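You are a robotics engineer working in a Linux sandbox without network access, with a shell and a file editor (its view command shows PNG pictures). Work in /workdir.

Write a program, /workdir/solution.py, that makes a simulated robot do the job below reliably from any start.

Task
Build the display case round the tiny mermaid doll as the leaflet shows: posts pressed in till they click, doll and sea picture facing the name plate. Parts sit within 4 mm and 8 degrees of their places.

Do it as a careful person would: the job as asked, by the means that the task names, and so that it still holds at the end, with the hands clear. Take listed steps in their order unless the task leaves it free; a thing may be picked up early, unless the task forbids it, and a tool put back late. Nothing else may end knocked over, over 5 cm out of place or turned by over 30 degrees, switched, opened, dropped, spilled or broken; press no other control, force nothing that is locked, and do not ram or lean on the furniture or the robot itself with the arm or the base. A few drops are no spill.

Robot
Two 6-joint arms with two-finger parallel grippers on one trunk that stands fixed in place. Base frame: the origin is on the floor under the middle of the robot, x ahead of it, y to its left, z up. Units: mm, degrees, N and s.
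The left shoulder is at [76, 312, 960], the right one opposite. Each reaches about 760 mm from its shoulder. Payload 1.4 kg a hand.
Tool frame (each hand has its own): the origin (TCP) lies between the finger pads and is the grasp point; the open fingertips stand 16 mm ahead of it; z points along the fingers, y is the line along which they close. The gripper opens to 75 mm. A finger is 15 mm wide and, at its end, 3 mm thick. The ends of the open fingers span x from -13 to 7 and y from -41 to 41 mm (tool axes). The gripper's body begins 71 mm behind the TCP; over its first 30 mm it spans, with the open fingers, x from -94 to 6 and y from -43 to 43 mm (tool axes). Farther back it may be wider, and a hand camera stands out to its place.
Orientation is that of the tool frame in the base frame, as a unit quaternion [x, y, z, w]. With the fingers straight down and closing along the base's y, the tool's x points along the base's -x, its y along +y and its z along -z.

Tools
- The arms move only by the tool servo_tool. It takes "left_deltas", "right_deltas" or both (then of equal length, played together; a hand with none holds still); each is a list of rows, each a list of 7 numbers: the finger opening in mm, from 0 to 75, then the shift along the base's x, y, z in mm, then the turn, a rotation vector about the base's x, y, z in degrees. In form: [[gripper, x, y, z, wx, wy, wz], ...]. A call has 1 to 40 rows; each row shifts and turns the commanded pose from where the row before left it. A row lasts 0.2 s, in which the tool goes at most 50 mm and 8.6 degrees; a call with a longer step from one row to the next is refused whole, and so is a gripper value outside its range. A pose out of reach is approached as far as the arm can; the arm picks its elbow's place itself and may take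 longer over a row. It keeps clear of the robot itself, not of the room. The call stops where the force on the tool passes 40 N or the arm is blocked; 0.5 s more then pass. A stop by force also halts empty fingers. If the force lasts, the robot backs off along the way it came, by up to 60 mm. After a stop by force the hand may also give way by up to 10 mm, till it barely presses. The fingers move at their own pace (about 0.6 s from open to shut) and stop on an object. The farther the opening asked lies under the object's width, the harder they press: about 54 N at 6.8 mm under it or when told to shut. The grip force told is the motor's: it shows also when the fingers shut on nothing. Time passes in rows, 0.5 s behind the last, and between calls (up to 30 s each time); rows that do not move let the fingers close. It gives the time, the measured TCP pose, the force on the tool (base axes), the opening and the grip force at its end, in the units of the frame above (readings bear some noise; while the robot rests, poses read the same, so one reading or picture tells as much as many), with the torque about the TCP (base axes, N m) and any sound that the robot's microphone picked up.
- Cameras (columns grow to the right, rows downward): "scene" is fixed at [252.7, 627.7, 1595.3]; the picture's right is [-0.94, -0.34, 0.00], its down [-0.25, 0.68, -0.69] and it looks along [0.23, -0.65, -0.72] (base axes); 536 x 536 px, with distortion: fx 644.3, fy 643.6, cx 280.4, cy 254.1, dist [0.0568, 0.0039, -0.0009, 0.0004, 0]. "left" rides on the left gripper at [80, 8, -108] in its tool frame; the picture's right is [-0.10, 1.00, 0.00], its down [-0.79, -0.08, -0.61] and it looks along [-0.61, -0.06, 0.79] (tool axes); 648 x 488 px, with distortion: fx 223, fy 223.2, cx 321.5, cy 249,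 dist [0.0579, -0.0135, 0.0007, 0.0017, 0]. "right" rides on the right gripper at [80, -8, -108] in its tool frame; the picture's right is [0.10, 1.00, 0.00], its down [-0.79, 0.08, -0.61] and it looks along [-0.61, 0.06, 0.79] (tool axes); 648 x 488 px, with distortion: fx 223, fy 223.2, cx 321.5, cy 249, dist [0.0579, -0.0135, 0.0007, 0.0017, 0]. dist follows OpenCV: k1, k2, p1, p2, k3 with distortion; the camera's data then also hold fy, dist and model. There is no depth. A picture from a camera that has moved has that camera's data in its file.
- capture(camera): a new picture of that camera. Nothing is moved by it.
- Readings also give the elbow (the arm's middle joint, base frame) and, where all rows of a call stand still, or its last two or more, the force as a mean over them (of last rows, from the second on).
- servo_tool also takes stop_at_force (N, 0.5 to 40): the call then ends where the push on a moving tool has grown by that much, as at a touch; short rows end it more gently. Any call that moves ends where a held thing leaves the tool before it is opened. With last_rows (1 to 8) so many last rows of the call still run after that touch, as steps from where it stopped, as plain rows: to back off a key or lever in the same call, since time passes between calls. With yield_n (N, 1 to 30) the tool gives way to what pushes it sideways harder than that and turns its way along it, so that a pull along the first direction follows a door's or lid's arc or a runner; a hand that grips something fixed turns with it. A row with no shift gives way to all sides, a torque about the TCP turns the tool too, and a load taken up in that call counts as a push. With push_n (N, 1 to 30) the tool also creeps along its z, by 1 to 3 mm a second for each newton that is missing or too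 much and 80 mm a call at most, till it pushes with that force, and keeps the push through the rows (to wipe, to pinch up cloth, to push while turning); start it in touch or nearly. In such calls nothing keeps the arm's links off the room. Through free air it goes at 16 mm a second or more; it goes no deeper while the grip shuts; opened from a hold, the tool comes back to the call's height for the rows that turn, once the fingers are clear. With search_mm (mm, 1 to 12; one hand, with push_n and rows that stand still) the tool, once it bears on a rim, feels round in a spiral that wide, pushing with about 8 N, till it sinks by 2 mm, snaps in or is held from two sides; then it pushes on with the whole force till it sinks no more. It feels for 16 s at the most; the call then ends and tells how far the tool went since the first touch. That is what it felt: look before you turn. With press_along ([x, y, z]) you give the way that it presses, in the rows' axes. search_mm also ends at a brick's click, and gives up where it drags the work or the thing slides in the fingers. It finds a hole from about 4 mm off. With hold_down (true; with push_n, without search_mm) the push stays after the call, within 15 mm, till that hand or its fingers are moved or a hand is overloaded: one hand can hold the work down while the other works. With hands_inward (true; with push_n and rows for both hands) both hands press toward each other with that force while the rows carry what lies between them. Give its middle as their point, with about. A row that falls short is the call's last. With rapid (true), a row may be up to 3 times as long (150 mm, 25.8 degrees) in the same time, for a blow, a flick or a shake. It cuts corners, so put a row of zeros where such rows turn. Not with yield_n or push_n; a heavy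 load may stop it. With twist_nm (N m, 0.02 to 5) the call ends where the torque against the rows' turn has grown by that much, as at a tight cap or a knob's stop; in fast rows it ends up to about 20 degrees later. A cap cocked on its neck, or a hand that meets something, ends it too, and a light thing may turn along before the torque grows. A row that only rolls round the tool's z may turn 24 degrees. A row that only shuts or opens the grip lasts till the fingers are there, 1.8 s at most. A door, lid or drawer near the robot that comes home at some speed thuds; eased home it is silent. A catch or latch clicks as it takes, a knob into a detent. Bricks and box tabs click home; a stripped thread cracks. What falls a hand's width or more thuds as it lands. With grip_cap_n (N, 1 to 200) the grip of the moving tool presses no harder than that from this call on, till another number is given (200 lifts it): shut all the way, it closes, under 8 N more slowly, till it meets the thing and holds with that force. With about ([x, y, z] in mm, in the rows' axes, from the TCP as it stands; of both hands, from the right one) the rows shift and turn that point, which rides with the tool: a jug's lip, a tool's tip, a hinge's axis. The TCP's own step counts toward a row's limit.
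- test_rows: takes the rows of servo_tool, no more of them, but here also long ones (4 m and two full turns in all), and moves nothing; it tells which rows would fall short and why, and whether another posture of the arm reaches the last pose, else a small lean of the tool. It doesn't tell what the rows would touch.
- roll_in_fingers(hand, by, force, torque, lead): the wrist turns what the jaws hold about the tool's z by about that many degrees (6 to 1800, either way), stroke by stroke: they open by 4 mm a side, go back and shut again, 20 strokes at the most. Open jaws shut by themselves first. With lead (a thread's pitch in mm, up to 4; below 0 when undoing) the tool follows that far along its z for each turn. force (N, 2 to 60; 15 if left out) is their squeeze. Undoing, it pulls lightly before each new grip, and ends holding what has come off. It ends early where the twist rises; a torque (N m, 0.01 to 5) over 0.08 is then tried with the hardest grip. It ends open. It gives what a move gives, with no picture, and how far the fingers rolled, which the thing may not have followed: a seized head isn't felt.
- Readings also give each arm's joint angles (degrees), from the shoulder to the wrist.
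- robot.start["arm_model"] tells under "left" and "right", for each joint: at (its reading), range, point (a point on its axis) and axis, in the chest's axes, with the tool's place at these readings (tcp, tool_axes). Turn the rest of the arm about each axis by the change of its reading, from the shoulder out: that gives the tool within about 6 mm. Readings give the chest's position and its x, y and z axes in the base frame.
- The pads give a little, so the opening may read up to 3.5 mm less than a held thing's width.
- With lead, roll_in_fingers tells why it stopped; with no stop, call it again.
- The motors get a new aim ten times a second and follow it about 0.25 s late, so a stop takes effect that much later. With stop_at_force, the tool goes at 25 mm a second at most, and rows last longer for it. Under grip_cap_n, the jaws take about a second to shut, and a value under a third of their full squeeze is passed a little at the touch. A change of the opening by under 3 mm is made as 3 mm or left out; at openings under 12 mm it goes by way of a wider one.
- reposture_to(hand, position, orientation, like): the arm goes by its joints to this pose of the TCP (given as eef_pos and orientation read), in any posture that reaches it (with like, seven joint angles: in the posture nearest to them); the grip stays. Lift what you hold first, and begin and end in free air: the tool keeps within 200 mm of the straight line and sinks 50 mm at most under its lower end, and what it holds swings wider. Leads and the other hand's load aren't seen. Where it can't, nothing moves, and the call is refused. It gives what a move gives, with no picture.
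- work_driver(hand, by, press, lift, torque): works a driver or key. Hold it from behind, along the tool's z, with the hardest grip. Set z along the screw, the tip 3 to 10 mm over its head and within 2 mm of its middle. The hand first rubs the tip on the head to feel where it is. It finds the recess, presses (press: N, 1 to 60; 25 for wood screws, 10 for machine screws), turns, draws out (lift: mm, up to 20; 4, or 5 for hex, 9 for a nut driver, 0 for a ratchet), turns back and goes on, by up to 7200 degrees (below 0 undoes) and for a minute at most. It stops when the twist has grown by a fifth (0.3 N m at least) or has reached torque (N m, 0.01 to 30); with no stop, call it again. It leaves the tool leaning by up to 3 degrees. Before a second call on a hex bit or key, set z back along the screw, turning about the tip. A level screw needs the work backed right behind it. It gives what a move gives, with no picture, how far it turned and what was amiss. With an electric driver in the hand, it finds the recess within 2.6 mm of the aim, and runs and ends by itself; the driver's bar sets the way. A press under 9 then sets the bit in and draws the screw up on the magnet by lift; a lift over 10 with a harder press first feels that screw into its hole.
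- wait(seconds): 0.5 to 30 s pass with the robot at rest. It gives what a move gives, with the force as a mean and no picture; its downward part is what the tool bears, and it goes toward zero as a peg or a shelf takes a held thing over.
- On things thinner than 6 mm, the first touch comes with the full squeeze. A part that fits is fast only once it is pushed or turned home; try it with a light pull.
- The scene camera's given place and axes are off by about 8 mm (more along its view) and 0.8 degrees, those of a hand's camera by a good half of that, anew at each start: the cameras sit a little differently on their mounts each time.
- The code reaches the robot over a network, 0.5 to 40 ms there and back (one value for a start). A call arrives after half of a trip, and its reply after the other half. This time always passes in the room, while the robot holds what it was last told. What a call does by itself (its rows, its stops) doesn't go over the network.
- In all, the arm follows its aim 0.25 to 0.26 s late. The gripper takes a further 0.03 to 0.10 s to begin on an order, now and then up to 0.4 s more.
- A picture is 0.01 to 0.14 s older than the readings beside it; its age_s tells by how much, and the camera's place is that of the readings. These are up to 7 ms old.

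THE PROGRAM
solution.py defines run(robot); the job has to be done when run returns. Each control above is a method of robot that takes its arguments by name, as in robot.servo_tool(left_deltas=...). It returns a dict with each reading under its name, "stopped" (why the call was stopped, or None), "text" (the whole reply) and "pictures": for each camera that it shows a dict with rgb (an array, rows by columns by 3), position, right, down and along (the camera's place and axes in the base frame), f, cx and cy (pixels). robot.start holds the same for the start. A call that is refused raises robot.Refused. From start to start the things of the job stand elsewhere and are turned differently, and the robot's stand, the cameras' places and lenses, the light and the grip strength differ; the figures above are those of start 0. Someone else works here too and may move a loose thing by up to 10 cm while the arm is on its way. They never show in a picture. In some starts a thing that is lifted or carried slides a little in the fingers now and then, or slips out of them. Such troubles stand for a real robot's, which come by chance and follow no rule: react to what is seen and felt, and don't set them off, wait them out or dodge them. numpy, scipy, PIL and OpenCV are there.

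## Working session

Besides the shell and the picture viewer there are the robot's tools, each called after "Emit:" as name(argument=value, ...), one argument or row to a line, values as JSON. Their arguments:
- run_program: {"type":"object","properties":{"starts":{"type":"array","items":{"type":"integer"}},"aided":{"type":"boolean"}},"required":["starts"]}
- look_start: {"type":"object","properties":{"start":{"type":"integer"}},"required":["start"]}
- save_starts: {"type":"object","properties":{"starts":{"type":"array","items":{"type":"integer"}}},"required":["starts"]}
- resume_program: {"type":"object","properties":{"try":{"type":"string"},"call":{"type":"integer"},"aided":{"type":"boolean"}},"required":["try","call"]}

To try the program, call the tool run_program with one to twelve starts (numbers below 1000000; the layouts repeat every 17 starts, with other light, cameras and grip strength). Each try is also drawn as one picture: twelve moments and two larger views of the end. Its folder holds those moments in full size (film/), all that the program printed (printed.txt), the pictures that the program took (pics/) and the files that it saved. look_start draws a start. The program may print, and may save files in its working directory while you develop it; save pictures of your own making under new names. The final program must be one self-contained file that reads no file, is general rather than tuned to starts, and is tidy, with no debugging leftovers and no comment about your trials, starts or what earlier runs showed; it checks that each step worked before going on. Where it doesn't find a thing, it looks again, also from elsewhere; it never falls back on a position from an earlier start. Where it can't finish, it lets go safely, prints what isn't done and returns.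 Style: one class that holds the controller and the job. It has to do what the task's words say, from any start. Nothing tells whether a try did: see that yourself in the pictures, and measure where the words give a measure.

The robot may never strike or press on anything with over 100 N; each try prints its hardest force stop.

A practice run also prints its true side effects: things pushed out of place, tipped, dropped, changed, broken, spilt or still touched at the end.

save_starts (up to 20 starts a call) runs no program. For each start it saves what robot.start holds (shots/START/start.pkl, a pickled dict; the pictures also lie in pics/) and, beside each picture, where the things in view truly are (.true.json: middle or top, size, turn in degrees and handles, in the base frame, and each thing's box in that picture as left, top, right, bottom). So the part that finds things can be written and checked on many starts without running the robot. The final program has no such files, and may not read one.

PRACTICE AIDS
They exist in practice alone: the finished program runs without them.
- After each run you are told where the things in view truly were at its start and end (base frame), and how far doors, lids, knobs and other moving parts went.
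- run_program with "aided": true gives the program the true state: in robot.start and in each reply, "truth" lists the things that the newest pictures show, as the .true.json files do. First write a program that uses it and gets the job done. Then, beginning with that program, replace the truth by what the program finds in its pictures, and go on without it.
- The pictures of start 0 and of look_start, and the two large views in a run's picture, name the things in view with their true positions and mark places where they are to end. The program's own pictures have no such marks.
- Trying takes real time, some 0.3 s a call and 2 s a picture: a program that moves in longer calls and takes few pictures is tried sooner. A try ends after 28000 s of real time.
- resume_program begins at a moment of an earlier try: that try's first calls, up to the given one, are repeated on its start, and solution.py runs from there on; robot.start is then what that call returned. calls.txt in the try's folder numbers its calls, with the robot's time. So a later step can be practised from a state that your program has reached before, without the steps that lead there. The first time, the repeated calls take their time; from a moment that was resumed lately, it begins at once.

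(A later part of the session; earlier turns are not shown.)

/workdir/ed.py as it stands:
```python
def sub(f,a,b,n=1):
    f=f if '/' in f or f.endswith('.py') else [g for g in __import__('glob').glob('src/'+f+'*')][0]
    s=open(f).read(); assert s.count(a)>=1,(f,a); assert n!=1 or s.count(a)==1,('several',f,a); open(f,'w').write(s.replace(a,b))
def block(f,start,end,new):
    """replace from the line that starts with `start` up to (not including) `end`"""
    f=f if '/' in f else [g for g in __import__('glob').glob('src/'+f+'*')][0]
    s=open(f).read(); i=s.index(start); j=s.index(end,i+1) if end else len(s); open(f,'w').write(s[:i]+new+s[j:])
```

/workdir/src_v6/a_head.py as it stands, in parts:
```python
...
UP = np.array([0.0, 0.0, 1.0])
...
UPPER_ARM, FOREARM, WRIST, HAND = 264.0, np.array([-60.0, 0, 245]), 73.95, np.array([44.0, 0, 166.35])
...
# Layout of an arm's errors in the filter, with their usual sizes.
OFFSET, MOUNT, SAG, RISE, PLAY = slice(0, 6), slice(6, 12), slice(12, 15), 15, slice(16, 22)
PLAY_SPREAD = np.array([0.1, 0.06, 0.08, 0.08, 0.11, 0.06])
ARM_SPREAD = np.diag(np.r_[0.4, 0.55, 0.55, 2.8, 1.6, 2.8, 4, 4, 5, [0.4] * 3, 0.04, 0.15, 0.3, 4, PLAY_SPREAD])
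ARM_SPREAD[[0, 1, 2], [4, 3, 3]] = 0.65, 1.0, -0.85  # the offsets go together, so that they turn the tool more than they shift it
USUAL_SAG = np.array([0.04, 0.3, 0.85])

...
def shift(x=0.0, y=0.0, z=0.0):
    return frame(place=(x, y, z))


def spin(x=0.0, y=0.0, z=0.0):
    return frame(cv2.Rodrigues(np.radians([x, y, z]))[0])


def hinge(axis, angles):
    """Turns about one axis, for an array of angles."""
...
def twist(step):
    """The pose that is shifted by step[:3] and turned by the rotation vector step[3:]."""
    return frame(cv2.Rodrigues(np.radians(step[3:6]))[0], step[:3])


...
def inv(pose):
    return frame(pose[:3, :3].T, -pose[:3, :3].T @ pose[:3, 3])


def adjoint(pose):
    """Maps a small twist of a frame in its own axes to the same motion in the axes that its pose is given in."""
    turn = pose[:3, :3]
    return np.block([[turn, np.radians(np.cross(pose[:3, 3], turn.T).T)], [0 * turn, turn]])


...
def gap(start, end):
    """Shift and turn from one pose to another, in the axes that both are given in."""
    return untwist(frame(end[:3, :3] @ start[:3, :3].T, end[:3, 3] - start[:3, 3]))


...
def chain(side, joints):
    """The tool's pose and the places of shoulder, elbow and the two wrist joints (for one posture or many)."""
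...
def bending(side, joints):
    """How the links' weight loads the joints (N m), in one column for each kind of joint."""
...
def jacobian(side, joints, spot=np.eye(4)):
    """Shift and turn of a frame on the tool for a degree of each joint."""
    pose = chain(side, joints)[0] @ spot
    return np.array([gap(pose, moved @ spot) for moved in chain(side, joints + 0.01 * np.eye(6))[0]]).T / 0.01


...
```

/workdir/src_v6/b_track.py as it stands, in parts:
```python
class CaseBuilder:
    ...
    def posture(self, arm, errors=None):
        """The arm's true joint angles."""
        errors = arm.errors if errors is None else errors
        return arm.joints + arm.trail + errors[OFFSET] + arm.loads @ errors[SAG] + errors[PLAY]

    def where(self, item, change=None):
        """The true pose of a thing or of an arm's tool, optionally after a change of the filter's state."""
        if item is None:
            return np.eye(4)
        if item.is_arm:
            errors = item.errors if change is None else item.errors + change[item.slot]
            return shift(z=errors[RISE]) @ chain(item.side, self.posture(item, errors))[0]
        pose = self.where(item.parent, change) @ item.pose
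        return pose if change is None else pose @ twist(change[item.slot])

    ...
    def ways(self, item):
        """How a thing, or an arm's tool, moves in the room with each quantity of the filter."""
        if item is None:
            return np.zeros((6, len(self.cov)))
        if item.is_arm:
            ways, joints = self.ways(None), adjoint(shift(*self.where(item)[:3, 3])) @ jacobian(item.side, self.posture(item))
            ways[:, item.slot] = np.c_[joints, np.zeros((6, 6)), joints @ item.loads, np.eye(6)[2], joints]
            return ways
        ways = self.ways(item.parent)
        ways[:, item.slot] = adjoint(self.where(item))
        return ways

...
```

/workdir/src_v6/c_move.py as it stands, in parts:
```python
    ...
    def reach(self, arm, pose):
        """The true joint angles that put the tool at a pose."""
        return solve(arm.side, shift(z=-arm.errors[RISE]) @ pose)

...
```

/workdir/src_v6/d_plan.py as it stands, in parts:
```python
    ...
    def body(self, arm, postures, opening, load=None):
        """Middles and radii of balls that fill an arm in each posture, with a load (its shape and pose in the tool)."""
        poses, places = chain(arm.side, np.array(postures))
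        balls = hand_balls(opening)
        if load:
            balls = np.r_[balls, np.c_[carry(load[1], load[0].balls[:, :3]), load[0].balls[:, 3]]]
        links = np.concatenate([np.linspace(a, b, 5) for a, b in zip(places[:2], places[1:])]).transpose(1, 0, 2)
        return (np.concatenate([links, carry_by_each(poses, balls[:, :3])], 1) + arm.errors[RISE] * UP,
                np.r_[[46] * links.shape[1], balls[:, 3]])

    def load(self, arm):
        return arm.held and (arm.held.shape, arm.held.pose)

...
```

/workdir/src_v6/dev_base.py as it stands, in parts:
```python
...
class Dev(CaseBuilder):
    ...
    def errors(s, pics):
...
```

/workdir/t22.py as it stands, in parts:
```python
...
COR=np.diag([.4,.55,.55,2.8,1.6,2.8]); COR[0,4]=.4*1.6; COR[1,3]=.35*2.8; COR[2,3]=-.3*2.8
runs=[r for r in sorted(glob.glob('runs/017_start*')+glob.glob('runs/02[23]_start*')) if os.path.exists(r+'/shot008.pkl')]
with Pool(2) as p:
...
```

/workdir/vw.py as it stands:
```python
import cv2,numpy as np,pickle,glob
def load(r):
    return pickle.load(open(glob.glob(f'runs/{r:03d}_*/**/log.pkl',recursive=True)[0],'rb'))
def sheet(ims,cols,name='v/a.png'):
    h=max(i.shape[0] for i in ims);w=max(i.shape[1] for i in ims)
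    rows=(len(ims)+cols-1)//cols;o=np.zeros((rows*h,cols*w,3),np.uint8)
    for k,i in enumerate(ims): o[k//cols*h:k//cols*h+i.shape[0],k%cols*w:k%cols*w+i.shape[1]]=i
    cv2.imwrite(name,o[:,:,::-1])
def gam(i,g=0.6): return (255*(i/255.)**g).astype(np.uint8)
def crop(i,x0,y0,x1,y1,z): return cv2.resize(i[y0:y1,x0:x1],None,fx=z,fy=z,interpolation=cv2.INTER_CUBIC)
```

```bash
cd /workdir && cat > t48.py <<'E'
from lib import *
from scipy.optimize import least_squares
D={**pickle.load(open('calA.pkl','rb')),**pickle.load(open('calB.pkl','rb'))}
OUT=[]
for run,rows in sorted(D.items(),key=lambda kv:int(kv[0].split('start')[1])%17):
  s0=int(run.split('start')[1])
  for side,R in rows.items():
    if len(R)<9: continue
    E=np.array([gap(r[2],r[1]) for r in R])
    Ws=[np.linalg.inv(np.linalg.cholesky(r[5]+np.diag([.6,.6,.6,.12,.12,.12])**2)) for r in R]
    def raw(x):
        G=shift(*R[0][4][:3,3]+[x[12],x[13],0])@spin(z=x[14])@shift(*-R[0][4][:3,3])
        return np.array([gap(shift(*x[9:12])@chain(side,r[0]+x[:6]+bending(side,r[0])@x[6:9])[0]@twist(x[15:21]),G@r[1]) for r in R])
    o=[]
    for sb in (.01,30):
        def res(x): return np.concatenate([W@g for W,g in zip(Ws,raw(x))]+[x[:6]/(2,2,2,5,5,5),(x[6:9]-USUAL_SAG)/(.04,.15,.3),x[9:12]/(sb,sb,max(sb,4)),x[12:15]/(.5,.5,.3),x[15:21]/(1,1,1,.3,.3,.3)])
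        s=least_squares(res,np.r_[np.zeros(6),USUAL_SAG,np.zeros(12)],loss='soft_l1',f_scale=2); o.append(np.sqrt((s.fun**2).mean()).round(2))
    OUT.append((s0,side,s.x,np.mean([r[0] for r in R],0),E.mean(0)))
    print(s0%17,s0,side,len(R),'E',E.mean(0).round(0),'| off',s.x[:6].round(1),'base',s.x[9:12].round(0),'chi',*o,flush=True)
pickle.dump(OUT,open('cal48.pkl','wb'))
E
python3 t48.py
```

```text
0 51 -1 15 E [-7. 34. 19.  1. -1. -5.] | off [-0.1 -0.7 -0.  -1.   0.1 -0.5] base [-3.  1.  2.] chi 0.78 0.75
0 51 1 21 E [  7. -26.  30.  -0.   1.  -0.] | off [-0.3 -0.2  0.1  0.3 -0.9 -1. ] base [ 3. -1.  1.] chi 1.02 1.0
1 52 -1 15 E [-10.  22.  17.  -1.  -5.  -9.] | off [ 0.2 -0.1 -1.  -4.2  0.6 -0.1] base [-21.   3.   2.] chi 3.71 0.77
1 52 1 13 E [  9. -22.  16.  -3.   1.   0.] | off [ 0.3 -0.9 -0.5  2.5  1.6 -1. ] base [ 8.  3. -1.] chi 1.4 1.14
1 35 -1 16 E [-11.  23.  10.  -0.  -5.  -8.] | off [-0.   0.2 -1.  -4.2  0.5 -0.3] base [-22.   2.   3.] chi 3.7 0.97
1 35 1 13 E [ 10. -22.  16.  -3.   1.  -1.] | off [ 0.5 -0.4  0.1  1.8  1.7 -0.2] base [9. 1. 0.] chi 1.48 1.28
2 53 -1 20 E [ -8.  42.   7.   2.   2. -13.] | off [ 0.6 -0.3  0.   2.3  1.6 -0.8] base [ 9. -2. -1.] chi 1.26 0.57
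3 54 -1 13 E [16. 23.  8.  2.  0. -3.] | off [-0.1 -0.7 -0.5  1.2  0.  -0.9] base [ 4.  1. -1.] chi 1.01 0.97
3 54 1 21 E [ -9. -21.  27.  -1.   3.  -7.] | off [-0.6 -0.3 -0.2  0.7 -1.1  2. ] base [ 2. -1.  1.] chi 0.76 0.75
4 55 -1 16 E [-12.  13.  18.   3.  -3.   6.] | off [ 0.1 -0.6  0.5 -1.6  0.5 -2.3] base [-2. -0.  4.] chi 0.86 0.83
4 55 1 12 E [ -8. -33.  34.  -3.   1.  -7.] | off [-0.5  0.   0.   2.4 -1.4 -5.3] base [11.  1.  1.] chi 1.22 0.89
5 56 -1 13 E [-10.  43.  31.  -1.  -0. -11.] | off [-0.7 -0.4  0.2 -1.5 -2.6  1.7] base [-4.  6.  3.] chi 1.09 0.93
5 56 1 15 E [ 10. -36.  32.  -4.   3.  -6.] | off [-0.1 -0.7 -0.1  4.5 -0.4 -0.6] base [18. -1. -2.] chi 2.46 0.85
6 40 -1 27 E [-6. 15. 24.  0. -1. -2.] | off [ 0.1  0.2 -0.2 -0.9  0.   0.7] base [-3.  3.  3.] chi 1.07 1.01
9 43 -1 20 E [-15.  26.  21.   2.   2.  -2.] | off [ 0.5 -0.7 -0.5  3.3  1.4  0.4] base [13. -0. -4.] chi 2.04 0.72
10 61 -1 20 E [  3.  44.  11.   3.   2. -10.] | off [-0.   0.  -0.4  4.6  0.2 -3. ] base [18.  1. -3.] chi 2.0 0.7
10 61 1 16 E [ -3. -29.  36.  -0.  -2.   4.] | off [-0.3 -0.1  0.1 -1.7 -0.3 -1.9] base [-6.  1.  1.] chi 1.51 1.42
10 44 -1 23 E [ 18.  42. -10.   2.   2. -10.] | off [ 0.   0.7 -1.5  5.3  0.3 -3.2] base [13. -0. -4.] chi 1.69 1.08
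10 44 1 18 E [ -5. -20.  26.  -2.  -1.   3.] | off [-0.5 -0.2 -0.1 -1.9 -0.2 -2. ] base [-8.  2.  3.] chi 1.45 1.34
11 28 -1 24 E [-2.  7. 19.  2. -3. -2.] | off [ 0.8 -0.1  0.6 -3.5  2.6  0.7] base [-12.  -0.   5.] chi 1.5 0.85
11 28 1 9 E [  9. -26.  23.  -1.  -1.  -2.] | off [ 0.1  0.2 -0.1 -1.4  1.2  0.3] base [-5.  0.  4.] chi 0.7 0.62
11 45 -1 28 E [-0.  6. 21.  1. -3. -3.] | off [ 0.9 -0.6  0.8 -3.5  2.7  0.7] base [-10.  -0.   5.] chi 1.34 0.76
11 45 1 10 E [  8. -25.  20.  -1.  -1.  -2.] | off [ 0.3  0.2 -0.3 -1.1  1.1  0.3] base [-5. -1.  4.] chi 0.82 0.74
12 46 -1 16 E [-6. 46. 16.  5.  2. -1.] | off [ 0.2 -0.6  0.1  0.2  1.1  1.8] base [3. 1. 0.] chi 0.9 0.88
12 46 1 15 E [ -0. -31.  32.  -2.  -1.   4.] | off [ 0.5 -0.4  0.3 -0.2  1.6 -3.1] base [2. 3. 2.] chi 1.0 0.93
13 47 -1 12 E [-9. 25. 25.  3.  2.  1.] | off [ 0.1 -0.8  0.7  0.8  0.1  0.7] base [8. 3. 2.] chi 0.72 0.62
13 47 1 19 E [  4. -21.  23.  -3.  -1.   5.] | off [ 0.6  0.  -0.6 -1.4  1.9 -4. ] base [-7.  3.  2.] chi 1.03 0.89
14 48 -1 22 E [-10.  23.  12.   1.  -3.  -6.] | off [-0.2  0.1 -0.4 -2.9 -0.  -0.4] base [-12.   2.   3.] chi 1.84 0.72
14 48 1 13 E [  9. -12.  24.   0.  -3.   4.] | off [-0.3 -0.7  0.  -2.  -0.5 -4.1] base [-7.  4.  3.] chi 0.98 0.92
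15 49 -1 25 E [ 1. 21. 10.  1.  3. -0.] | off [ 0.1 -0.1 -0.3  0.2  0.1  4.5] base [2. 5. 2.] chi 0.78 0.76
15 49 1 16 E [  4. -16.  18.   0.   0.   1.] | off [-0.7 -0.8  0.4 -0.3 -1.7 -1.5] base [-0. -0.  1.] chi 1.2 1.2
16 50 -1 26 E [-11.  26.  10.  -1.   3.  -1.] | off [-0.2 -0.2 -0.5  4.1 -0.   1.4] base [14.  0. -3.] chi 2.1 1.05
```

```bash
cd /workdir && cat > t49.py <<'E'
from lib import *
from scipy.optimize import least_squares
D={**pickle.load(open('calA.pkl','rb')),**pickle.load(open('calB.pkl','rb'))}
def chain2(side,j,e,w):
    pose=shift(60,-300*side,960)@hinge(2,side*j[0])@shift(20)@shift(*w)
    for a,l in zip(j[1:4],((0,0,UPPER_ARM),FOREARM,(0,0,WRIST))): pose=pose@hinge(1,a)@shift(*l)
    return pose@shift(*e)@hinge(0,side*(j[4]-90))@hinge(2,side*j[5])@shift(*HAND)
for run,rows in sorted(D.items(),key=lambda kv:int(kv[0].split('start')[1])%17):
  s0=int(run.split('start')[1])
  for side,R in rows.items():
    if len(R)<15 or (s0,side) not in ((52,-1),(35,-1),(56,1),(43,-1),(61,-1),(44,-1),(28,-1),(48,-1),(50,-1)): continue
    Ws=[np.linalg.inv(np.linalg.cholesky(r[5]+np.diag([.6,.6,.6,.12,.12,.12])**2)) for r in R]
    def raw(x):
        G=shift(*R[0][4][:3,3]+[x[12],x[13],0])@spin(z=x[14])@shift(*-R[0][4][:3,3])
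        return np.array([gap(shift(*x[9:12])@chain2(side,r[0]+x[:6]+bending(side,r[0])@x[6:9],x[21:24],x[24:27])@twist(x[15:21]),G@r[1]) for r in R])
    o=[]
    for sb,se,sw in ((30,.01,.01),(.01,30,.01),(.01,.01,30),(30,30,30)):
        def res(x): return np.concatenate([W@g for W,g in zip(Ws,raw(x))]+[x[:6]/(2,2,2,5,5,5),(x[6:9]-USUAL_SAG)/(.04,.15,.3),x[9:12]/(sb,sb,max(sb,4)),x[12:15]/(.5,.5,.3),x[15:21]/(1,1,1,.3,.3,.3),x[21:24]/se,x[24:27]/sw])
        s=least_squares(res,np.r_[np.zeros(6),USUAL_SAG,np.zeros(18)],loss='soft_l1',f_scale=2); o.append(np.sqrt((s.fun**2).mean()).round(2))
    print(s0%17,s0,side,len(R),'| off',s.x[:6].round(1),'base',s.x[9:12].round(0),'link4',s.x[21:24].round(0),'link1',s.x[24:27].round(0),'chi',*o,flush=True)
X=pickle.load(open('cal48.pkl','rb')); A=np.array([np.r_[x[:6],x[9],x[10]*sd,x[11],x[6:9]] for _,sd,x,_,_ in X])
print('mean',A.mean(0),'sd',A.std(0))
for k,n in ((0,'j1'),(1,'j2'),(2,'j3'),(6,'bx'),(7,'by*side'),(8,'bz')):
    M=np.c_[A[:,3:6],np.ones(len(A))]; c=np.linalg.lstsq(M,A[:,k],rcond=None)[0]; print(n,c,(A[:,k]-M@c).std().round(2))
E
python3 t49.py
```

```text
1 52 -1 15 | off [ 0.2  0.1 -1.2 -4.1  0.6 -0.1] base [-22.   2.   0.] link4 [ 1.  0. -2.] link1 [0. 0. 0.] chi 0.75 3.11 2.44 0.71
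1 35 -1 16 | off [ 0.2  0.4 -1.3 -4.1  0.4 -0.2] base [-20.   1.   1.] link4 [-1.  1.  0.] link1 [-3.  1.  1.] chi 0.94 2.93 2.31 0.92
5 56 1 15 | off [-0.7 -0.1 -0.3  4.6 -0.4 -1.1] base [19. -1. -2.] link4 [ 1.  2. -3.] link1 [-1.  2. -2.] chi 0.83 2.29 1.91 0.77
9 43 -1 20 | off [ 0.5 -0.8 -0.4  3.3  1.4  0.4] base [13. -1. -2.] link4 [-2.  0.  1.] link1 [-1.  0. -2.] chi 0.71 1.94 1.92 0.7
10 61 -1 20 | off [-0.1 -0.1 -0.3  4.6  0.2 -3.1] base [15.  0. -2.] link4 [-1.  1. -2.] link1 [ 2.  1. -2.] chi 0.69 1.66 0.95 0.67
10 44 -1 23 | off [ 0.2  1.1 -1.7  5.   0.2 -3. ] base [16. -4. -1.] link4 [ 6.  2. -1.] link1 [ 1.  2. -1.] chi 1.06 1.67 1.26 0.97
11 28 -1 24 | off [ 0.9  0.5 -0.1 -3.2  2.6  0.9] base [-11.  -1.   1.] link4 [ 0.  1. -2.] link1 [-3.  1.  1.] chi 0.84 1.32 1.05 0.81
14 48 -1 22 | off [-0.3  0.3 -0.3 -3.1 -0.  -0.4] base [-13.   2.   2.] link4 [ 1. -0. -2.] link1 [ 2. -0.  2.] chi 0.7 1.57 1.36 0.67
16 50 -1 26 | off [ 0.2  0.1 -0.7  4.1 -0.   1.7] base [15. -0. -2.] link4 [-0.  1. -1.] link1 [-2.  1. -2.] chi 1.03 2.07 2.05 1.0
mean [ 0.04 -0.28 -0.13  0.03  0.36 -0.66  0.25 -0.21  1.24  0.04  0.42  0.55] sd [ 0.4   0.38  0.49  2.58  1.18  2.01 10.03  2.12  2.39  0.02  0.11  0.26]
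j1 [ 0.01  0.32  0.01 -0.07] 0.12
j2 [-0.01  0.01 -0.02 -0.3 ] 0.38
j3 [-0.04  0.01  0.02 -0.12] 0.48
bx [3.78 0.01 0.12 0.22] 2.48
by*side [ 0.08  0.84 -0.74 -1.  ] 1.18
bz [-0.82 -0.05  0.01  1.29] 1.13
```

```bash
cd /workdir && export OMP_NUM_THREADS=1 OPENBLAS_NUM_THREADS=1 && sed -i "s#glob.glob('runs/017_start\*')+glob.glob('runs/02\[23\]_start\*')#glob.glob('runs/028_start*')+glob.glob('runs/03[12]_start*')#" t22.py && python3 t22.py > o1.txt; python3 - <<'E'
from ed import *
sub('a_head','OFFSET, MOUNT, SAG, RISE, PLAY = slice(0, 6), slice(6, 12), slice(12, 15), 15, slice(16, 22)','OFFSET, MOUNT, SAG, BASE, PLAY = slice(0, 6), slice(6, 12), slice(12, 15), slice(15, 18), slice(18, 24)')
sub('a_head','np.r_[0.4, 0.55, 0.55, 2.8, 1.6, 2.8, 4, 4, 5, [0.4] * 3, 0.04, 0.15, 0.3, 4, PLAY_SPREAD]','np.r_[0.35, 0.6, 0.6, 2.8, 1.6, 2.8, 4, 4, 5, [0.4] * 3, 0.04, 0.15, 0.3, 4, 3, 3, PLAY_SPREAD]')
sub('a_head','ARM_SPREAD[[0, 1, 2], [4, 3, 3]] = 0.65, 1.0, -0.85  # the offsets go together, so that they turn the tool more than they shift it','ARM_SPREAD[[0, 15, 17], [4, 3, 3]] = 0.5, 10.6, -2.3  # the errors go together, so that they turn the tool more than they shift it')
sub('a_head','USUAL_SAG = np.array([0.04, 0.3, 0.85])','USUAL_SAG = np.array([0.04, 0.38, 0.6])')
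sub('b_track','return shift(z=errors[RISE]) @ chain','return shift(*errors[BASE]) @ chain')
sub('b_track','''            ways, joints = self.ways(None), adjoint(shift(*self.where(item)[:3, 3])) @ jacobian(item.side, self.posture(item))
            ways[:, item.slot] = np.c_[joints, np.zeros((6, 6)), joints @ item.loads, np.eye(6)[2], joints]''','''            ways, joints = self.ways(None), adjoint(shift(*self.where(item)[:3, 3])) @ jacobian(item.side, self.posture(item))
            ways[:, item.slot] = np.c_[joints, np.zeros((6, 6)), joints @ item.loads, np.eye(6, 3), joints]''')
sub('c_move','shift(z=-arm.errors[RISE]) @ pose','shift(*-arm.errors[BASE]) @ pose')
sub('d_plan','+ arm.errors[RISE] * UP,','+ arm.errors[BASE],')
E
python3 t22.py > o2.txt; cut -c1-170 o1.txt; cut -c1-170 o2.txt
```

```text
028_start28 r3* l4* r5* l6* r7  l8*    err [ 8. -3. -1.] [ 0.9 -0.8  0.2 -2.6  2.5  0.6] [ 0.1 -0.4  0.1 -1.2  1.7  1.3]F 83 96 96 99 60 94
028_start35 r3* l4* r5* l6* r7  l8     err [  9. -10.  -2.] [ 0.1 -1.5  0.6 -4.3 -0.2 -1.5] [-0.9  0.7 -0.6  1.8  1.6 -0.7]F 93 91 97 89 58 84
028_start40 r3* l4* r5* l6* r7  l8     err [ 8.  1. -0.] [-0.5  0.2 -0.7 -0.5  0.1  0.1] [ 0.1 -0.9 -0.3 -1.6  0.5  1. ]F 80 82 95 93 61 74
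028_start43 r3* l4* r5* l6* r7  l8*    err [-6.  5.  1.] [-0.1  0.7 -0.8  3.   1.9  1.3] [ 0.2 -1.  -0.4 -1.3 -1.3  0.2]F 98 100 91 100 0 100
028_start44 r3* l4* r5* l6* r7*        err [-0.  3.  1.] [-0.2  1.8 -1.6  4.   0.7 -1.8] [ 0.1 -0.5 -0.3 -1.4 -0.8 -2.4]F 99 94 100 95 84 0
028_start45 r3* l4* r5* l6* r7  l8*    err [ 7. -4. -1.] [ 0.8 -0.7  0.4 -2.8  2.6  0.5] [ 0.1 -0.5  0.2 -1.   1.6  1.3]F 93 97 96 99 60 97
031_start46 r3* l4* r5* l6* r7*        err [-1. -2.  0.] [-0.   0.1 -0.4  0.6  0.9  1.9] [ 0.5  0.1 -0.5  0.3  1.8 -2.8]F 99 98 100 98 78 0
031_start47 r3* l4* r5  l6* r7  l8     err [-2. -2.  1.] [-0.2  0.4 -0.7  2.   0.5  1.8] [ 0.9 -0.8  0.  -0.7  1.8 -4.3]F 99 94 100 98 73 0
031_start48 r3* l4* r5* l6* r7  l8     err [10. -3. -0.] [ 0.2 -0.5  0.  -2.7  0.3  0.2] [-0.1 -0.6  0.1 -2.1 -0.1 -3.7]F 96 90 100 85 66 80
031_start49 r3* l4* r5* l6* r7  l8*    err [ 0. -2.  1.] [-0.5  0.5 -0.5  0.6  0.1  4.2] [-0.6 -0.2 -0.7  0.5 -1.2 -1.8]F 92 92 94 93 71 90
031_start50 r3* l4* r5* l6* r7  l8*    err [-5.  3.  2.] [-0.6  1.5 -1.2  3.9  0.4  2.1] [ 1.3 -1.5  0.4 -3.4 -0.1 -5.3]F 97 95 91 98 0 91
031_start61 r3* l4* r5* l6* r7*        err [2. 3. 1.] [-0.2  1.6 -1.5  3.9  0.5 -1.9] [ 0.  -0.5 -0.2 -1.5 -0.8 -2.6]F 99 95 98 96 86 0
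032_start51 r3* l4* r5* l6* r7  l8     err [ 3. -1. -0.] [-0.4 -0.3 -0.1 -0.9 -0.1 -0.5] [-0.6 -0.1 -0.6  0.4 -0.9 -1.4]F 95 95 98 96 76 0
032_start52 r3* l4* r5* l6* r7  l8     err [ 8. -8. -2.] [ 0.1 -1.6  0.6 -4.1 -0.1 -1.4] [-0.8  0.7 -0.5  1.7  2.2 -0.1]F 92 93 98 87 72 82
032_start53 r3* l4* r5* l6* r7  l8*    err [-6.  2.  1.] [ 0.5  0.6 -0.7  2.5  2.1 -0.1] [ 0.  -0.2 -0.3 -0.  -0.2 -1.6]F 98 97 93 100 0 95
032_start54 r3* l4* r5* l6* r7*        err [-0.  2.  0.] [-0.6  0.4 -1.   1.5  0.  -1.4] [-0.8  0.1 -0.4  0.8 -1.2  1.6]F 99 90 100 93 86 0
032_start55 r3* l4* r5* l6* r7  l8     err [-1. -3. -1.] [ 0.2 -0.3  0.1 -1.   0.2 -2.3] [-1.1  0.7 -0.7  2.  -1.3 -5.5]F 92 95 94 89 75 94
032_start56 r3* l4* r5* l6* r7*        err [-7. -5. -1.] [-1.  -0.5 -0.5  0.2 -3.   0.3] [-1.4  1.2 -1.   4.6 -0.4 -1.2]F 93 79 98 87 80 0
mean err 6.257139732616038 13.723054872133828
028_start28 r3* l4* r5* l6* r7  l8*    err [ 2. -2. -0.] [ 0.7  0.1 -0.5 -2.6  2.7  0.8] [ 0.3 -0.2 -0.3 -1.   1.7  1.1]F 83 96 96 99 60 95
028_start35 r3* l4* r5* l6* r7  l8     err [ 5. -5. -0.] [-0.1  0.2 -0.6 -4.7  0.4 -0.5] [ 0.1 -0.3 -0.3  2.4  1.5 -0.8]F 93 90 97 91 59 72
028_start40 r3* l4* r5* l6* r7  l8*    err [ 5. -1. -0.] [-0.1  0.5 -0.7 -0.6  0.1  0.7] [-0.  -0.3 -0.8 -1.9  0.5  0.7]F 79 80 96 93 60 75
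028_start43 r3* l4* r5* l6* r7  l8*    err [1. 2. 0.] [ 0.3 -0.4 -0.2  3.1  1.6  0.7] [-0.5 -0.2 -0.6 -2.1 -1.1  0.6]F 98 100 90 100 0 99
028_start44 r3* l4* r5* l6* r7*        err [ 2. -1.  0.] [ 0.1  0.4 -0.4  3.9  0.4 -2.3] [-0.3 -0.  -0.6 -1.4 -0.5 -1.9]F 99 93 100 95 85 0
028_start45 r3* l4* r5* l6* r7  l8*    err [ 1. -2. -0.] [ 0.7  0.1 -0.4 -2.6  2.8  0.8] [ 0.3 -0.3 -0.1 -0.9  1.6  1.1]F 94 97 96 100 56 97
031_start46 r3* l4* r5* l6* r7*        err [ 0. -3.  0.] [ 0.1 -0.1 -0.3  0.6  0.8  1.9] [ 0.4 -0.  -0.4  0.2  1.8 -2.7]F 99 98 100 98 78 0
031_start47 r3* l4* r5  l6* r7  l8     err [-2. -5. -0.] [-0.1 -0.3 -0.3  2.3  0.2  0.8] [ 0.7 -0.4 -0.2 -1.1  2.2 -3.4]F 99 91 100 97 73 0
031_start48 r3* l4* r5* l6* r7  l8     err [ 3. -2. -0.] [ 0.   0.3 -0.7 -2.7  0.4  0.1] [-0.1 -0.1 -0.4 -2.  -0.1 -3.9]F 95 90 100 85 65 77
031_start49 r3* l4* r5* l6* r7  l8*    err [ 2. -3.  0.] [-0.3  0.2 -0.4  0.6  0.1  4.4] [-0.6 -0.3 -0.5  0.2 -1.2 -1.7]F 91 92 93 93 60 89
031_start50 r3* l4* r5* l6* r7  l8*    err [ 3. -2. -0.] [-0.2  0.1 -0.3  4.   0.1  1.2] [-0.1 -0.1 -0.3 -4.2  0.2 -5.3]F 98 95 90 99 0 86
031_start61 r3* l4* r5* l6* r7*        err [ 4. -1.  0.] [ 0.   0.2 -0.4  3.9  0.2 -2.6] [-0.4 -0.  -0.6 -1.5 -0.5 -2.1]F 99 96 98 95 86 59
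032_start51 r3* l4* r5* l6* r7  l8     err [ 2. -1.  0.] [-0.2 -0.1 -0.4 -0.7  0.  -0.1] [-0.5 -0.1 -0.4  0.1 -1.  -1.4]F 95 95 98 96 77 0
032_start52 r3* l4* r5* l6* r7  l8     err [ 4. -3. -0.] [-0.   0.1 -0.5 -4.6  0.5 -0.1] [ 0.3 -0.2 -0.3  2.3  2.  -0.4]F 91 92 98 86 71 81
032_start53 r3* l4* r5* l6* r7  l8*    err [-0.  1.  0.] [ 0.4 -0.2 -0.1  2.4  1.9 -0.4] [-0.3 -0.2 -0.4 -0.1 -0.1 -1.5]F 98 97 93 100 0 94
032_start54 r3* l4* r5* l6* r7*        err [3. 1. 0.] [-0.3 -0.1 -0.7  1.5 -0.  -1.1] [-0.6 -0.  -0.2  0.7 -1.1  1.8]F 98 91 100 93 86 0
032_start55 r3* l4* r5* l6* r7  l8     err [-0. -1.  0.] [ 0.1  0.2 -0.2 -1.2  0.4 -1.9] [-0.5 -0.1 -0.3  2.2 -1.3 -5.4]F 92 95 94 90 77 94
032_start56 r3* l4* r5* l6* r7*        err [ 2. -0.  0.] [-1.  -0.2 -0.6 -0.3 -2.5  1.7] [-0.5 -0.  -0.2  4.5 -0.6 -1.4]F 93 81 98 87 79 0
mean err 3.23998670449725 7.110305009683987
```

```bash
cd /workdir && ./mk2.sh src/dev_base.py
```

```text
(no output)
```

Emit:
run_program(
  starts=[57,58,59,73,68,72],
  aided=true,
)

```text
start 57: the program ran to its end; ended at 712 s after 654 calls; force stops 0; side effects: none; picture: runs/033_start57/film.png
truly, at the start (base frame, mm): case plinth middle [434.0, 152.0, 741.0], turned -99.0 degrees; sea backdrop middle [559.0, 307.0, 791.0], turned -86.0 degrees; clear pane middle [514.0, 303.0, 791.0], turned -86.0 degrees; clear pane middle [469.0, 300.0, 791.0], turned -86.0 degrees; clear pane middle [424.0, 297.0, 791.0], turned -86.0 degrees; tiny mermaid doll middle [363.0, 38.0, 778.0], turned -62.0 degrees; case lid middle [612.0, 29.0, 749.0], turned -99.0 degrees; grooved post middle [438.0, 38.0, 800.0], turned -99.0 degrees; grooved post middle [493.0, 30.0, 800.0], turned -99.0 degrees; grooved post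 middle [431.0, -5.0, 800.0], turned -99.0 degrees; grooved post middle [486.0, -14.0, 800.0], turned -99.0 degrees; closed laptop middle [550.0, 534.0, 738.0], turned -9.0 degrees; photo printer middle [579.0, 628.0, 783.0], turned -9.0 degrees; slotted block middle [491.0, 302.0, 740.0], turned -86.0 degrees
truly, at the end (base frame, mm): case plinth middle [434.0, 152.0, 741.0], turned -99.0 degrees; sea backdrop middle [484.0, 145.0, 808.0], turned -99.0 degrees; clear pane middle [442.0, 202.0, 808.0], turned -9.0 degrees; tiny mermaid doll middle [435.0, 152.0, 794.0], turned -99.0 degrees; case lid middle [435.0, 152.0, 880.0], turned -99.0 degrees; grooved post middle [392.0, 210.0, 804.0], turned -9.0 degrees; grooved post middle [491.0, 194.0, 804.0], turned -9.0 degrees; grooved post middle [377.0, 111.0, 804.0], turned -99.0 degrees; closed laptop middle [550.0, 534.0, 738.0], turned -9.0 degrees; photo printer middle [579.0, 628.0, 783.0], turned -9.0 degrees; slotted block middle [489.0, 308.0, 740.0], turned -85.0 degrees
The display case is built.
VERDICT PASS

start 58: the program ran to its end; ended at 669 s after 426 calls; force stops 0; side effects: none; picture: runs/033_start58/film.png
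truly, at the start (base frame, mm): case plinth middle [398.0, 117.0, 741.0], turned -99.0 degrees; sea backdrop middle [560.0, 273.0, 791.0], turned -90.0 degrees; clear pane middle [515.0, 272.0, 791.0], turned -90.0 degrees; clear pane middle [470.0, 272.0, 791.0], turned -90.0 degrees; clear pane middle [425.0, 272.0, 791.0], turned -90.0 degrees; tiny mermaid doll middle [312.0, -9.0, 778.0], turned -148.0 degrees; case lid middle [576.0, -6.0, 749.0], turned -99.0 degrees; grooved post middle [403.0, 3.0, 800.0], turned -99.0 degrees; grooved post middle [458.0, -6.0, 800.0], turned -99.0 degrees; grooved post middle [396.0, -41.0, 800.0], turned -99.0 degrees; grooved post middle [451.0, -49.0, 800.0], turned -99.0 degrees; post block middle [427.0, -23.0, 739.0], turned -99.0 degrees; slotted block middle [492.0, 272.0, 740.0], turned -90.0 degrees; closed laptop middle [514.0, 499.0, 738.0], turned -9.0 degrees
truly, at the end (base frame, mm): case plinth middle [364.0, 67.0, 741.0], turned -96.0 degrees; sea backdrop middle [414.0, 63.0, 808.0], turned -95.0 degrees; clear pane middle [515.0, 272.0, 791.0], turned -90.0 degrees; clear pane middle [470.0, 272.0, 791.0], turned -90.0 degrees; clear pane middle [425.0, 272.0, 791.0], turned -90.0 degrees; tiny mermaid doll middle [364.0, 68.0, 794.0], turned -96.0 degrees; case lid middle [576.0, -6.0, 749.0], turned -99.0 degrees; grooved post middle [409.0, 13.0, 804.0], turned -96.0 degrees; grooved post middle [319.0, 122.0, 804.0], turned -4.0 degrees; grooved post middle [419.0, 112.0, 804.0], turned -5.0 degrees; grooved post middle [310.0, 22.0, 804.0], turned -5.0 degrees; photo printer middle [544.0, 593.0, 783.0], turned -9.0 degrees; closed laptop middle [514.0, 499.0, 738.0], turned -9.0 degrees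; slotted block middle [493.0, 272.0, 740.0], turned -90.0 degrees
Stopped: I can't make out the plinth. Not done: right front post, left pane, right pane, front pane, lid.
VERDICT FAIL left pane[ 39.2 160.3 -17.5]y-84t0 right pane[ 39.2 260.3 -17.5]y-84t0 front pane[-210.3   89.2  -17.5]y6t0 lid[  50.4  218.5 -131.5]y-3t0

start 59: the program ran to its end; ended at 697 s after 607 calls; force stops 0; side effects: none; picture: runs/033_start59/film.png
truly, at the start (base frame, mm): case plinth middle [434.0, 81.0, 741.0], turned -99.0 degrees; sea backdrop middle [605.0, 234.0, 791.0], turned -93.0 degrees; clear pane middle [560.0, 236.0, 791.0], turned -93.0 degrees; clear pane middle [515.0, 239.0, 791.0], turned -93.0 degrees; clear pane middle [470.0, 241.0, 791.0], turned -93.0 degrees; tiny mermaid doll middle [367.0, -36.0, 778.0], turned -57.0 degrees; case lid middle [612.0, -42.0, 749.0], turned -99.0 degrees; grooved post middle [438.0, -33.0, 800.0], turned -99.0 degrees; grooved post middle [493.0, -41.0, 800.0], turned -99.0 degrees; grooved post middle [431.0, -76.0, 800.0], turned -99.0 degrees; grooved post middle [486.0, -85.0, 800.0], turned -99.0 degrees; photo printer middle [579.0, 557.0, 783.0], turned -9.0 degrees; closed laptop middle [550.0, 464.0, 738.0], turned -9.0 degrees; slotted block middle [537.0, 238.0, 740.0], turned -93.0 degrees
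truly, at the end (base frame, mm): case plinth middle [434.0, 81.0, 741.0], turned -99.0 degrees; sea backdrop middle [484.0, 74.0, 808.0], turned -99.0 degrees; clear pane middle [441.0, 131.0, 808.0], turned -9.0 degrees; tiny mermaid doll middle [433.0, 82.0, 794.0], turned -98.0 degrees; case lid middle [434.0, 82.0, 880.0], turned -99.0 degrees; grooved post middle [491.0, 123.0, 804.0], turned -9.0 degrees; grooved post middle [377.0, 40.0, 804.0], turned -8.0 degrees; grooved post middle [392.0, 139.0, 804.0], turned -99.0 degrees; photo printer middle [579.0, 557.0, 783.0], turned -9.0 degrees; closed laptop middle [550.0, 464.0, 738.0], turned -9.0 degrees
The display case is built.
VERDICT PASS

start 73: the program ran to its end; ended at 802 s after 776 calls; force stops 0; side effects: none; picture: runs/033_start73/film.png
truly, at the start (base frame, mm): case plinth middle [434.0, 11.0, 741.0], turned -99.0 degrees; sea backdrop middle [539.0, 147.0, 791.0], turned -99.0 degrees; clear pane middle [494.0, 154.0, 791.0], turned -99.0 degrees; clear pane middle [450.0, 161.0, 791.0], turned -99.0 degrees; clear pane middle [406.0, 168.0, 791.0], turned -99.0 degrees; tiny mermaid doll middle [609.0, 84.0, 778.0], turned -170.0 degrees; case lid middle [612.0, -113.0, 749.0], turned -99.0 degrees; grooved post middle [440.0, -90.0, 800.0], turned -94.0 degrees; grooved post middle [496.0, -94.0, 800.0], turned -94.0 degrees; grooved post middle [437.0, -134.0, 800.0], turned -94.0 degrees; grooved post middle [493.0, -138.0, 800.0], turned -94.0 degrees; slotted block middle [472.0, 158.0, 740.0], turned -99.0 degrees; closed laptop middle [550.0, 393.0, 738.0], turned -9.0 degrees; post block middle [466.0, -114.0, 739.0], turned -94.0 degrees; photo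 printer middle [579.0, 487.0, 783.0], turned -9.0 degrees
truly, at the end (base frame, mm): case plinth middle [434.0, 11.0, 741.0], turned -99.0 degrees; sea backdrop middle [483.0, 2.0, 808.0], turned -99.0 degrees; clear pane middle [426.0, -38.0, 808.0], turned -9.0 degrees; clear pane middle [442.0, 60.0, 808.0], turned -9.0 degrees; clear pane middle [385.0, 19.0, 808.0], turned -99.0 degrees; tiny mermaid doll middle [434.0, 11.0, 794.0], turned -99.0 degrees; case lid middle [434.0, 11.0, 880.0], turned -99.0 degrees; grooved post middle [377.0, -31.0, 804.0], turned -99.0 degrees; grooved post middle [491.0, 52.0, 804.0], turned -97.0 degrees; grooved post middle [392.0, 68.0, 804.0], turned -99.0 degrees; photo printer middle [579.0, 487.0, 783.0], turned -9.0 degrees; closed laptop middle [550.0, 393.0, 738.0], turned -9.0 degrees
The display case is built.
VERDICT PASS

start 68: the program ran to its end; ended at 677 s after 624 calls; force stops 0; side effects: none; picture: runs/033_start68/film.png
truly, at the start (base frame, mm): case plinth middle [434.0, 11.0, 741.0], turned -99.0 degrees; sea backdrop middle [563.0, 155.0, 791.0], turned -97.0 degrees; clear pane middle [518.0, 160.0, 791.0], turned -97.0 degrees; clear pane middle [474.0, 165.0, 791.0], turned -97.0 degrees; clear pane middle [429.0, 171.0, 791.0], turned -97.0 degrees; tiny mermaid doll middle [354.0, -130.0, 778.0], turned -67.0 degrees; case lid middle [612.0, -113.0, 749.0], turned -99.0 degrees; grooved post middle [452.0, -93.0, 800.0], turned -89.0 degrees; grooved post middle [508.0, -92.0, 800.0], turned -89.0 degrees; grooved post middle [453.0, -137.0, 800.0], turned -89.0 degrees; grooved post middle [509.0, -136.0, 800.0], turned -89.0 degrees; post block middle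 [480.0, -115.0, 739.0], turned -89.0 degrees; slotted block middle [496.0, 163.0, 740.0], turned -97.0 degrees; closed laptop middle [550.0, 393.0, 738.0], turned -9.0 degrees
truly, at the end (base frame, mm): case plinth middle [434.0, 11.0, 741.0], turned -99.0 degrees; sea backdrop middle [484.0, 2.0, 808.0], turned -99.0 degrees; clear pane middle [441.0, 60.0, 808.0], turned -9.0 degrees; case lid middle [434.0, 11.0, 880.0], turned -99.0 degrees; grooved post middle [491.0, 52.0, 804.0], turned -9.0 degrees; photo printer middle [579.0, 487.0, 783.0], turned -9.0 degrees; closed laptop middle [550.0, 393.0, 738.0], turned -9.0 degrees
The display case is built.
VERDICT PASS

start 72: the program ran to its end; ended at 752 s after 699 calls; force stops 0; side effects: none; picture: runs/033_start72/film.png
truly, at the start (base frame, mm): case plinth middle [434.0, 82.0, 741.0], turned -99.0 degrees; sea backdrop middle [624.0, 211.0, 791.0], turned -103.0 degrees; clear pane middle [580.0, 221.0, 791.0], turned -103.0 degrees; clear pane middle [536.0, 231.0, 791.0], turned -103.0 degrees; clear pane middle [493.0, 241.0, 791.0], turned -103.0 degrees; tiny mermaid doll middle [363.0, -43.0, 778.0], turned -69.0 degrees; case lid middle [608.0, -35.0, 749.0], turned -104.0 degrees; grooved post middle [445.0, -21.0, 800.0], turned -131.0 degrees; grooved post middle [487.0, -57.0, 800.0], turned -131.0 degrees; grooved post middle [416.0, -54.0, 800.0], turned -131.0 degrees; grooved post middle [459.0, -91.0, 800.0], turned -131.0 degrees; slotted block middle [558.0, 226.0, 740.0], turned -103.0 degrees; post block middle [452.0, -56.0, 739.0], turned -131.0 degrees; closed laptop middle [550.0, 464.0, 738.0], turned -9.0 degrees
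truly, at the end (base frame, mm): case plinth middle [434.0, 82.0, 741.0], turned -99.0 degrees; sea backdrop middle [484.0, 74.0, 808.0], turned -99.0 degrees; clear pane middle [426.0, 32.0, 808.0], turned -9.0 degrees; clear pane middle [441.0, 131.0, 808.0], turned -9.0 degrees; clear pane middle [385.0, 90.0, 808.0], turned 81.0 degrees; tiny mermaid doll middle [434.0, 82.0, 794.0], turned -99.0 degrees; case lid middle [434.0, 82.0, 880.0], turned -99.0 degrees; grooved post middle [491.0, 123.0, 804.0], turned -99.0 degrees; grooved post middle [377.0, 40.0, 804.0], turned -99.0 degrees; grooved post middle [475.0, 24.0, 804.0], turned -99.0 degrees; grooved post middle [392.0, 139.0, 804.0], turned -99.0 degrees; photo printer middle [579.0, 558.0, 783.0], turned -9.0 degrees; closed laptop middle [550.0, 464.0, 738.0], turned -9.0 degrees
The display case is built.
VERDICT PASS
```

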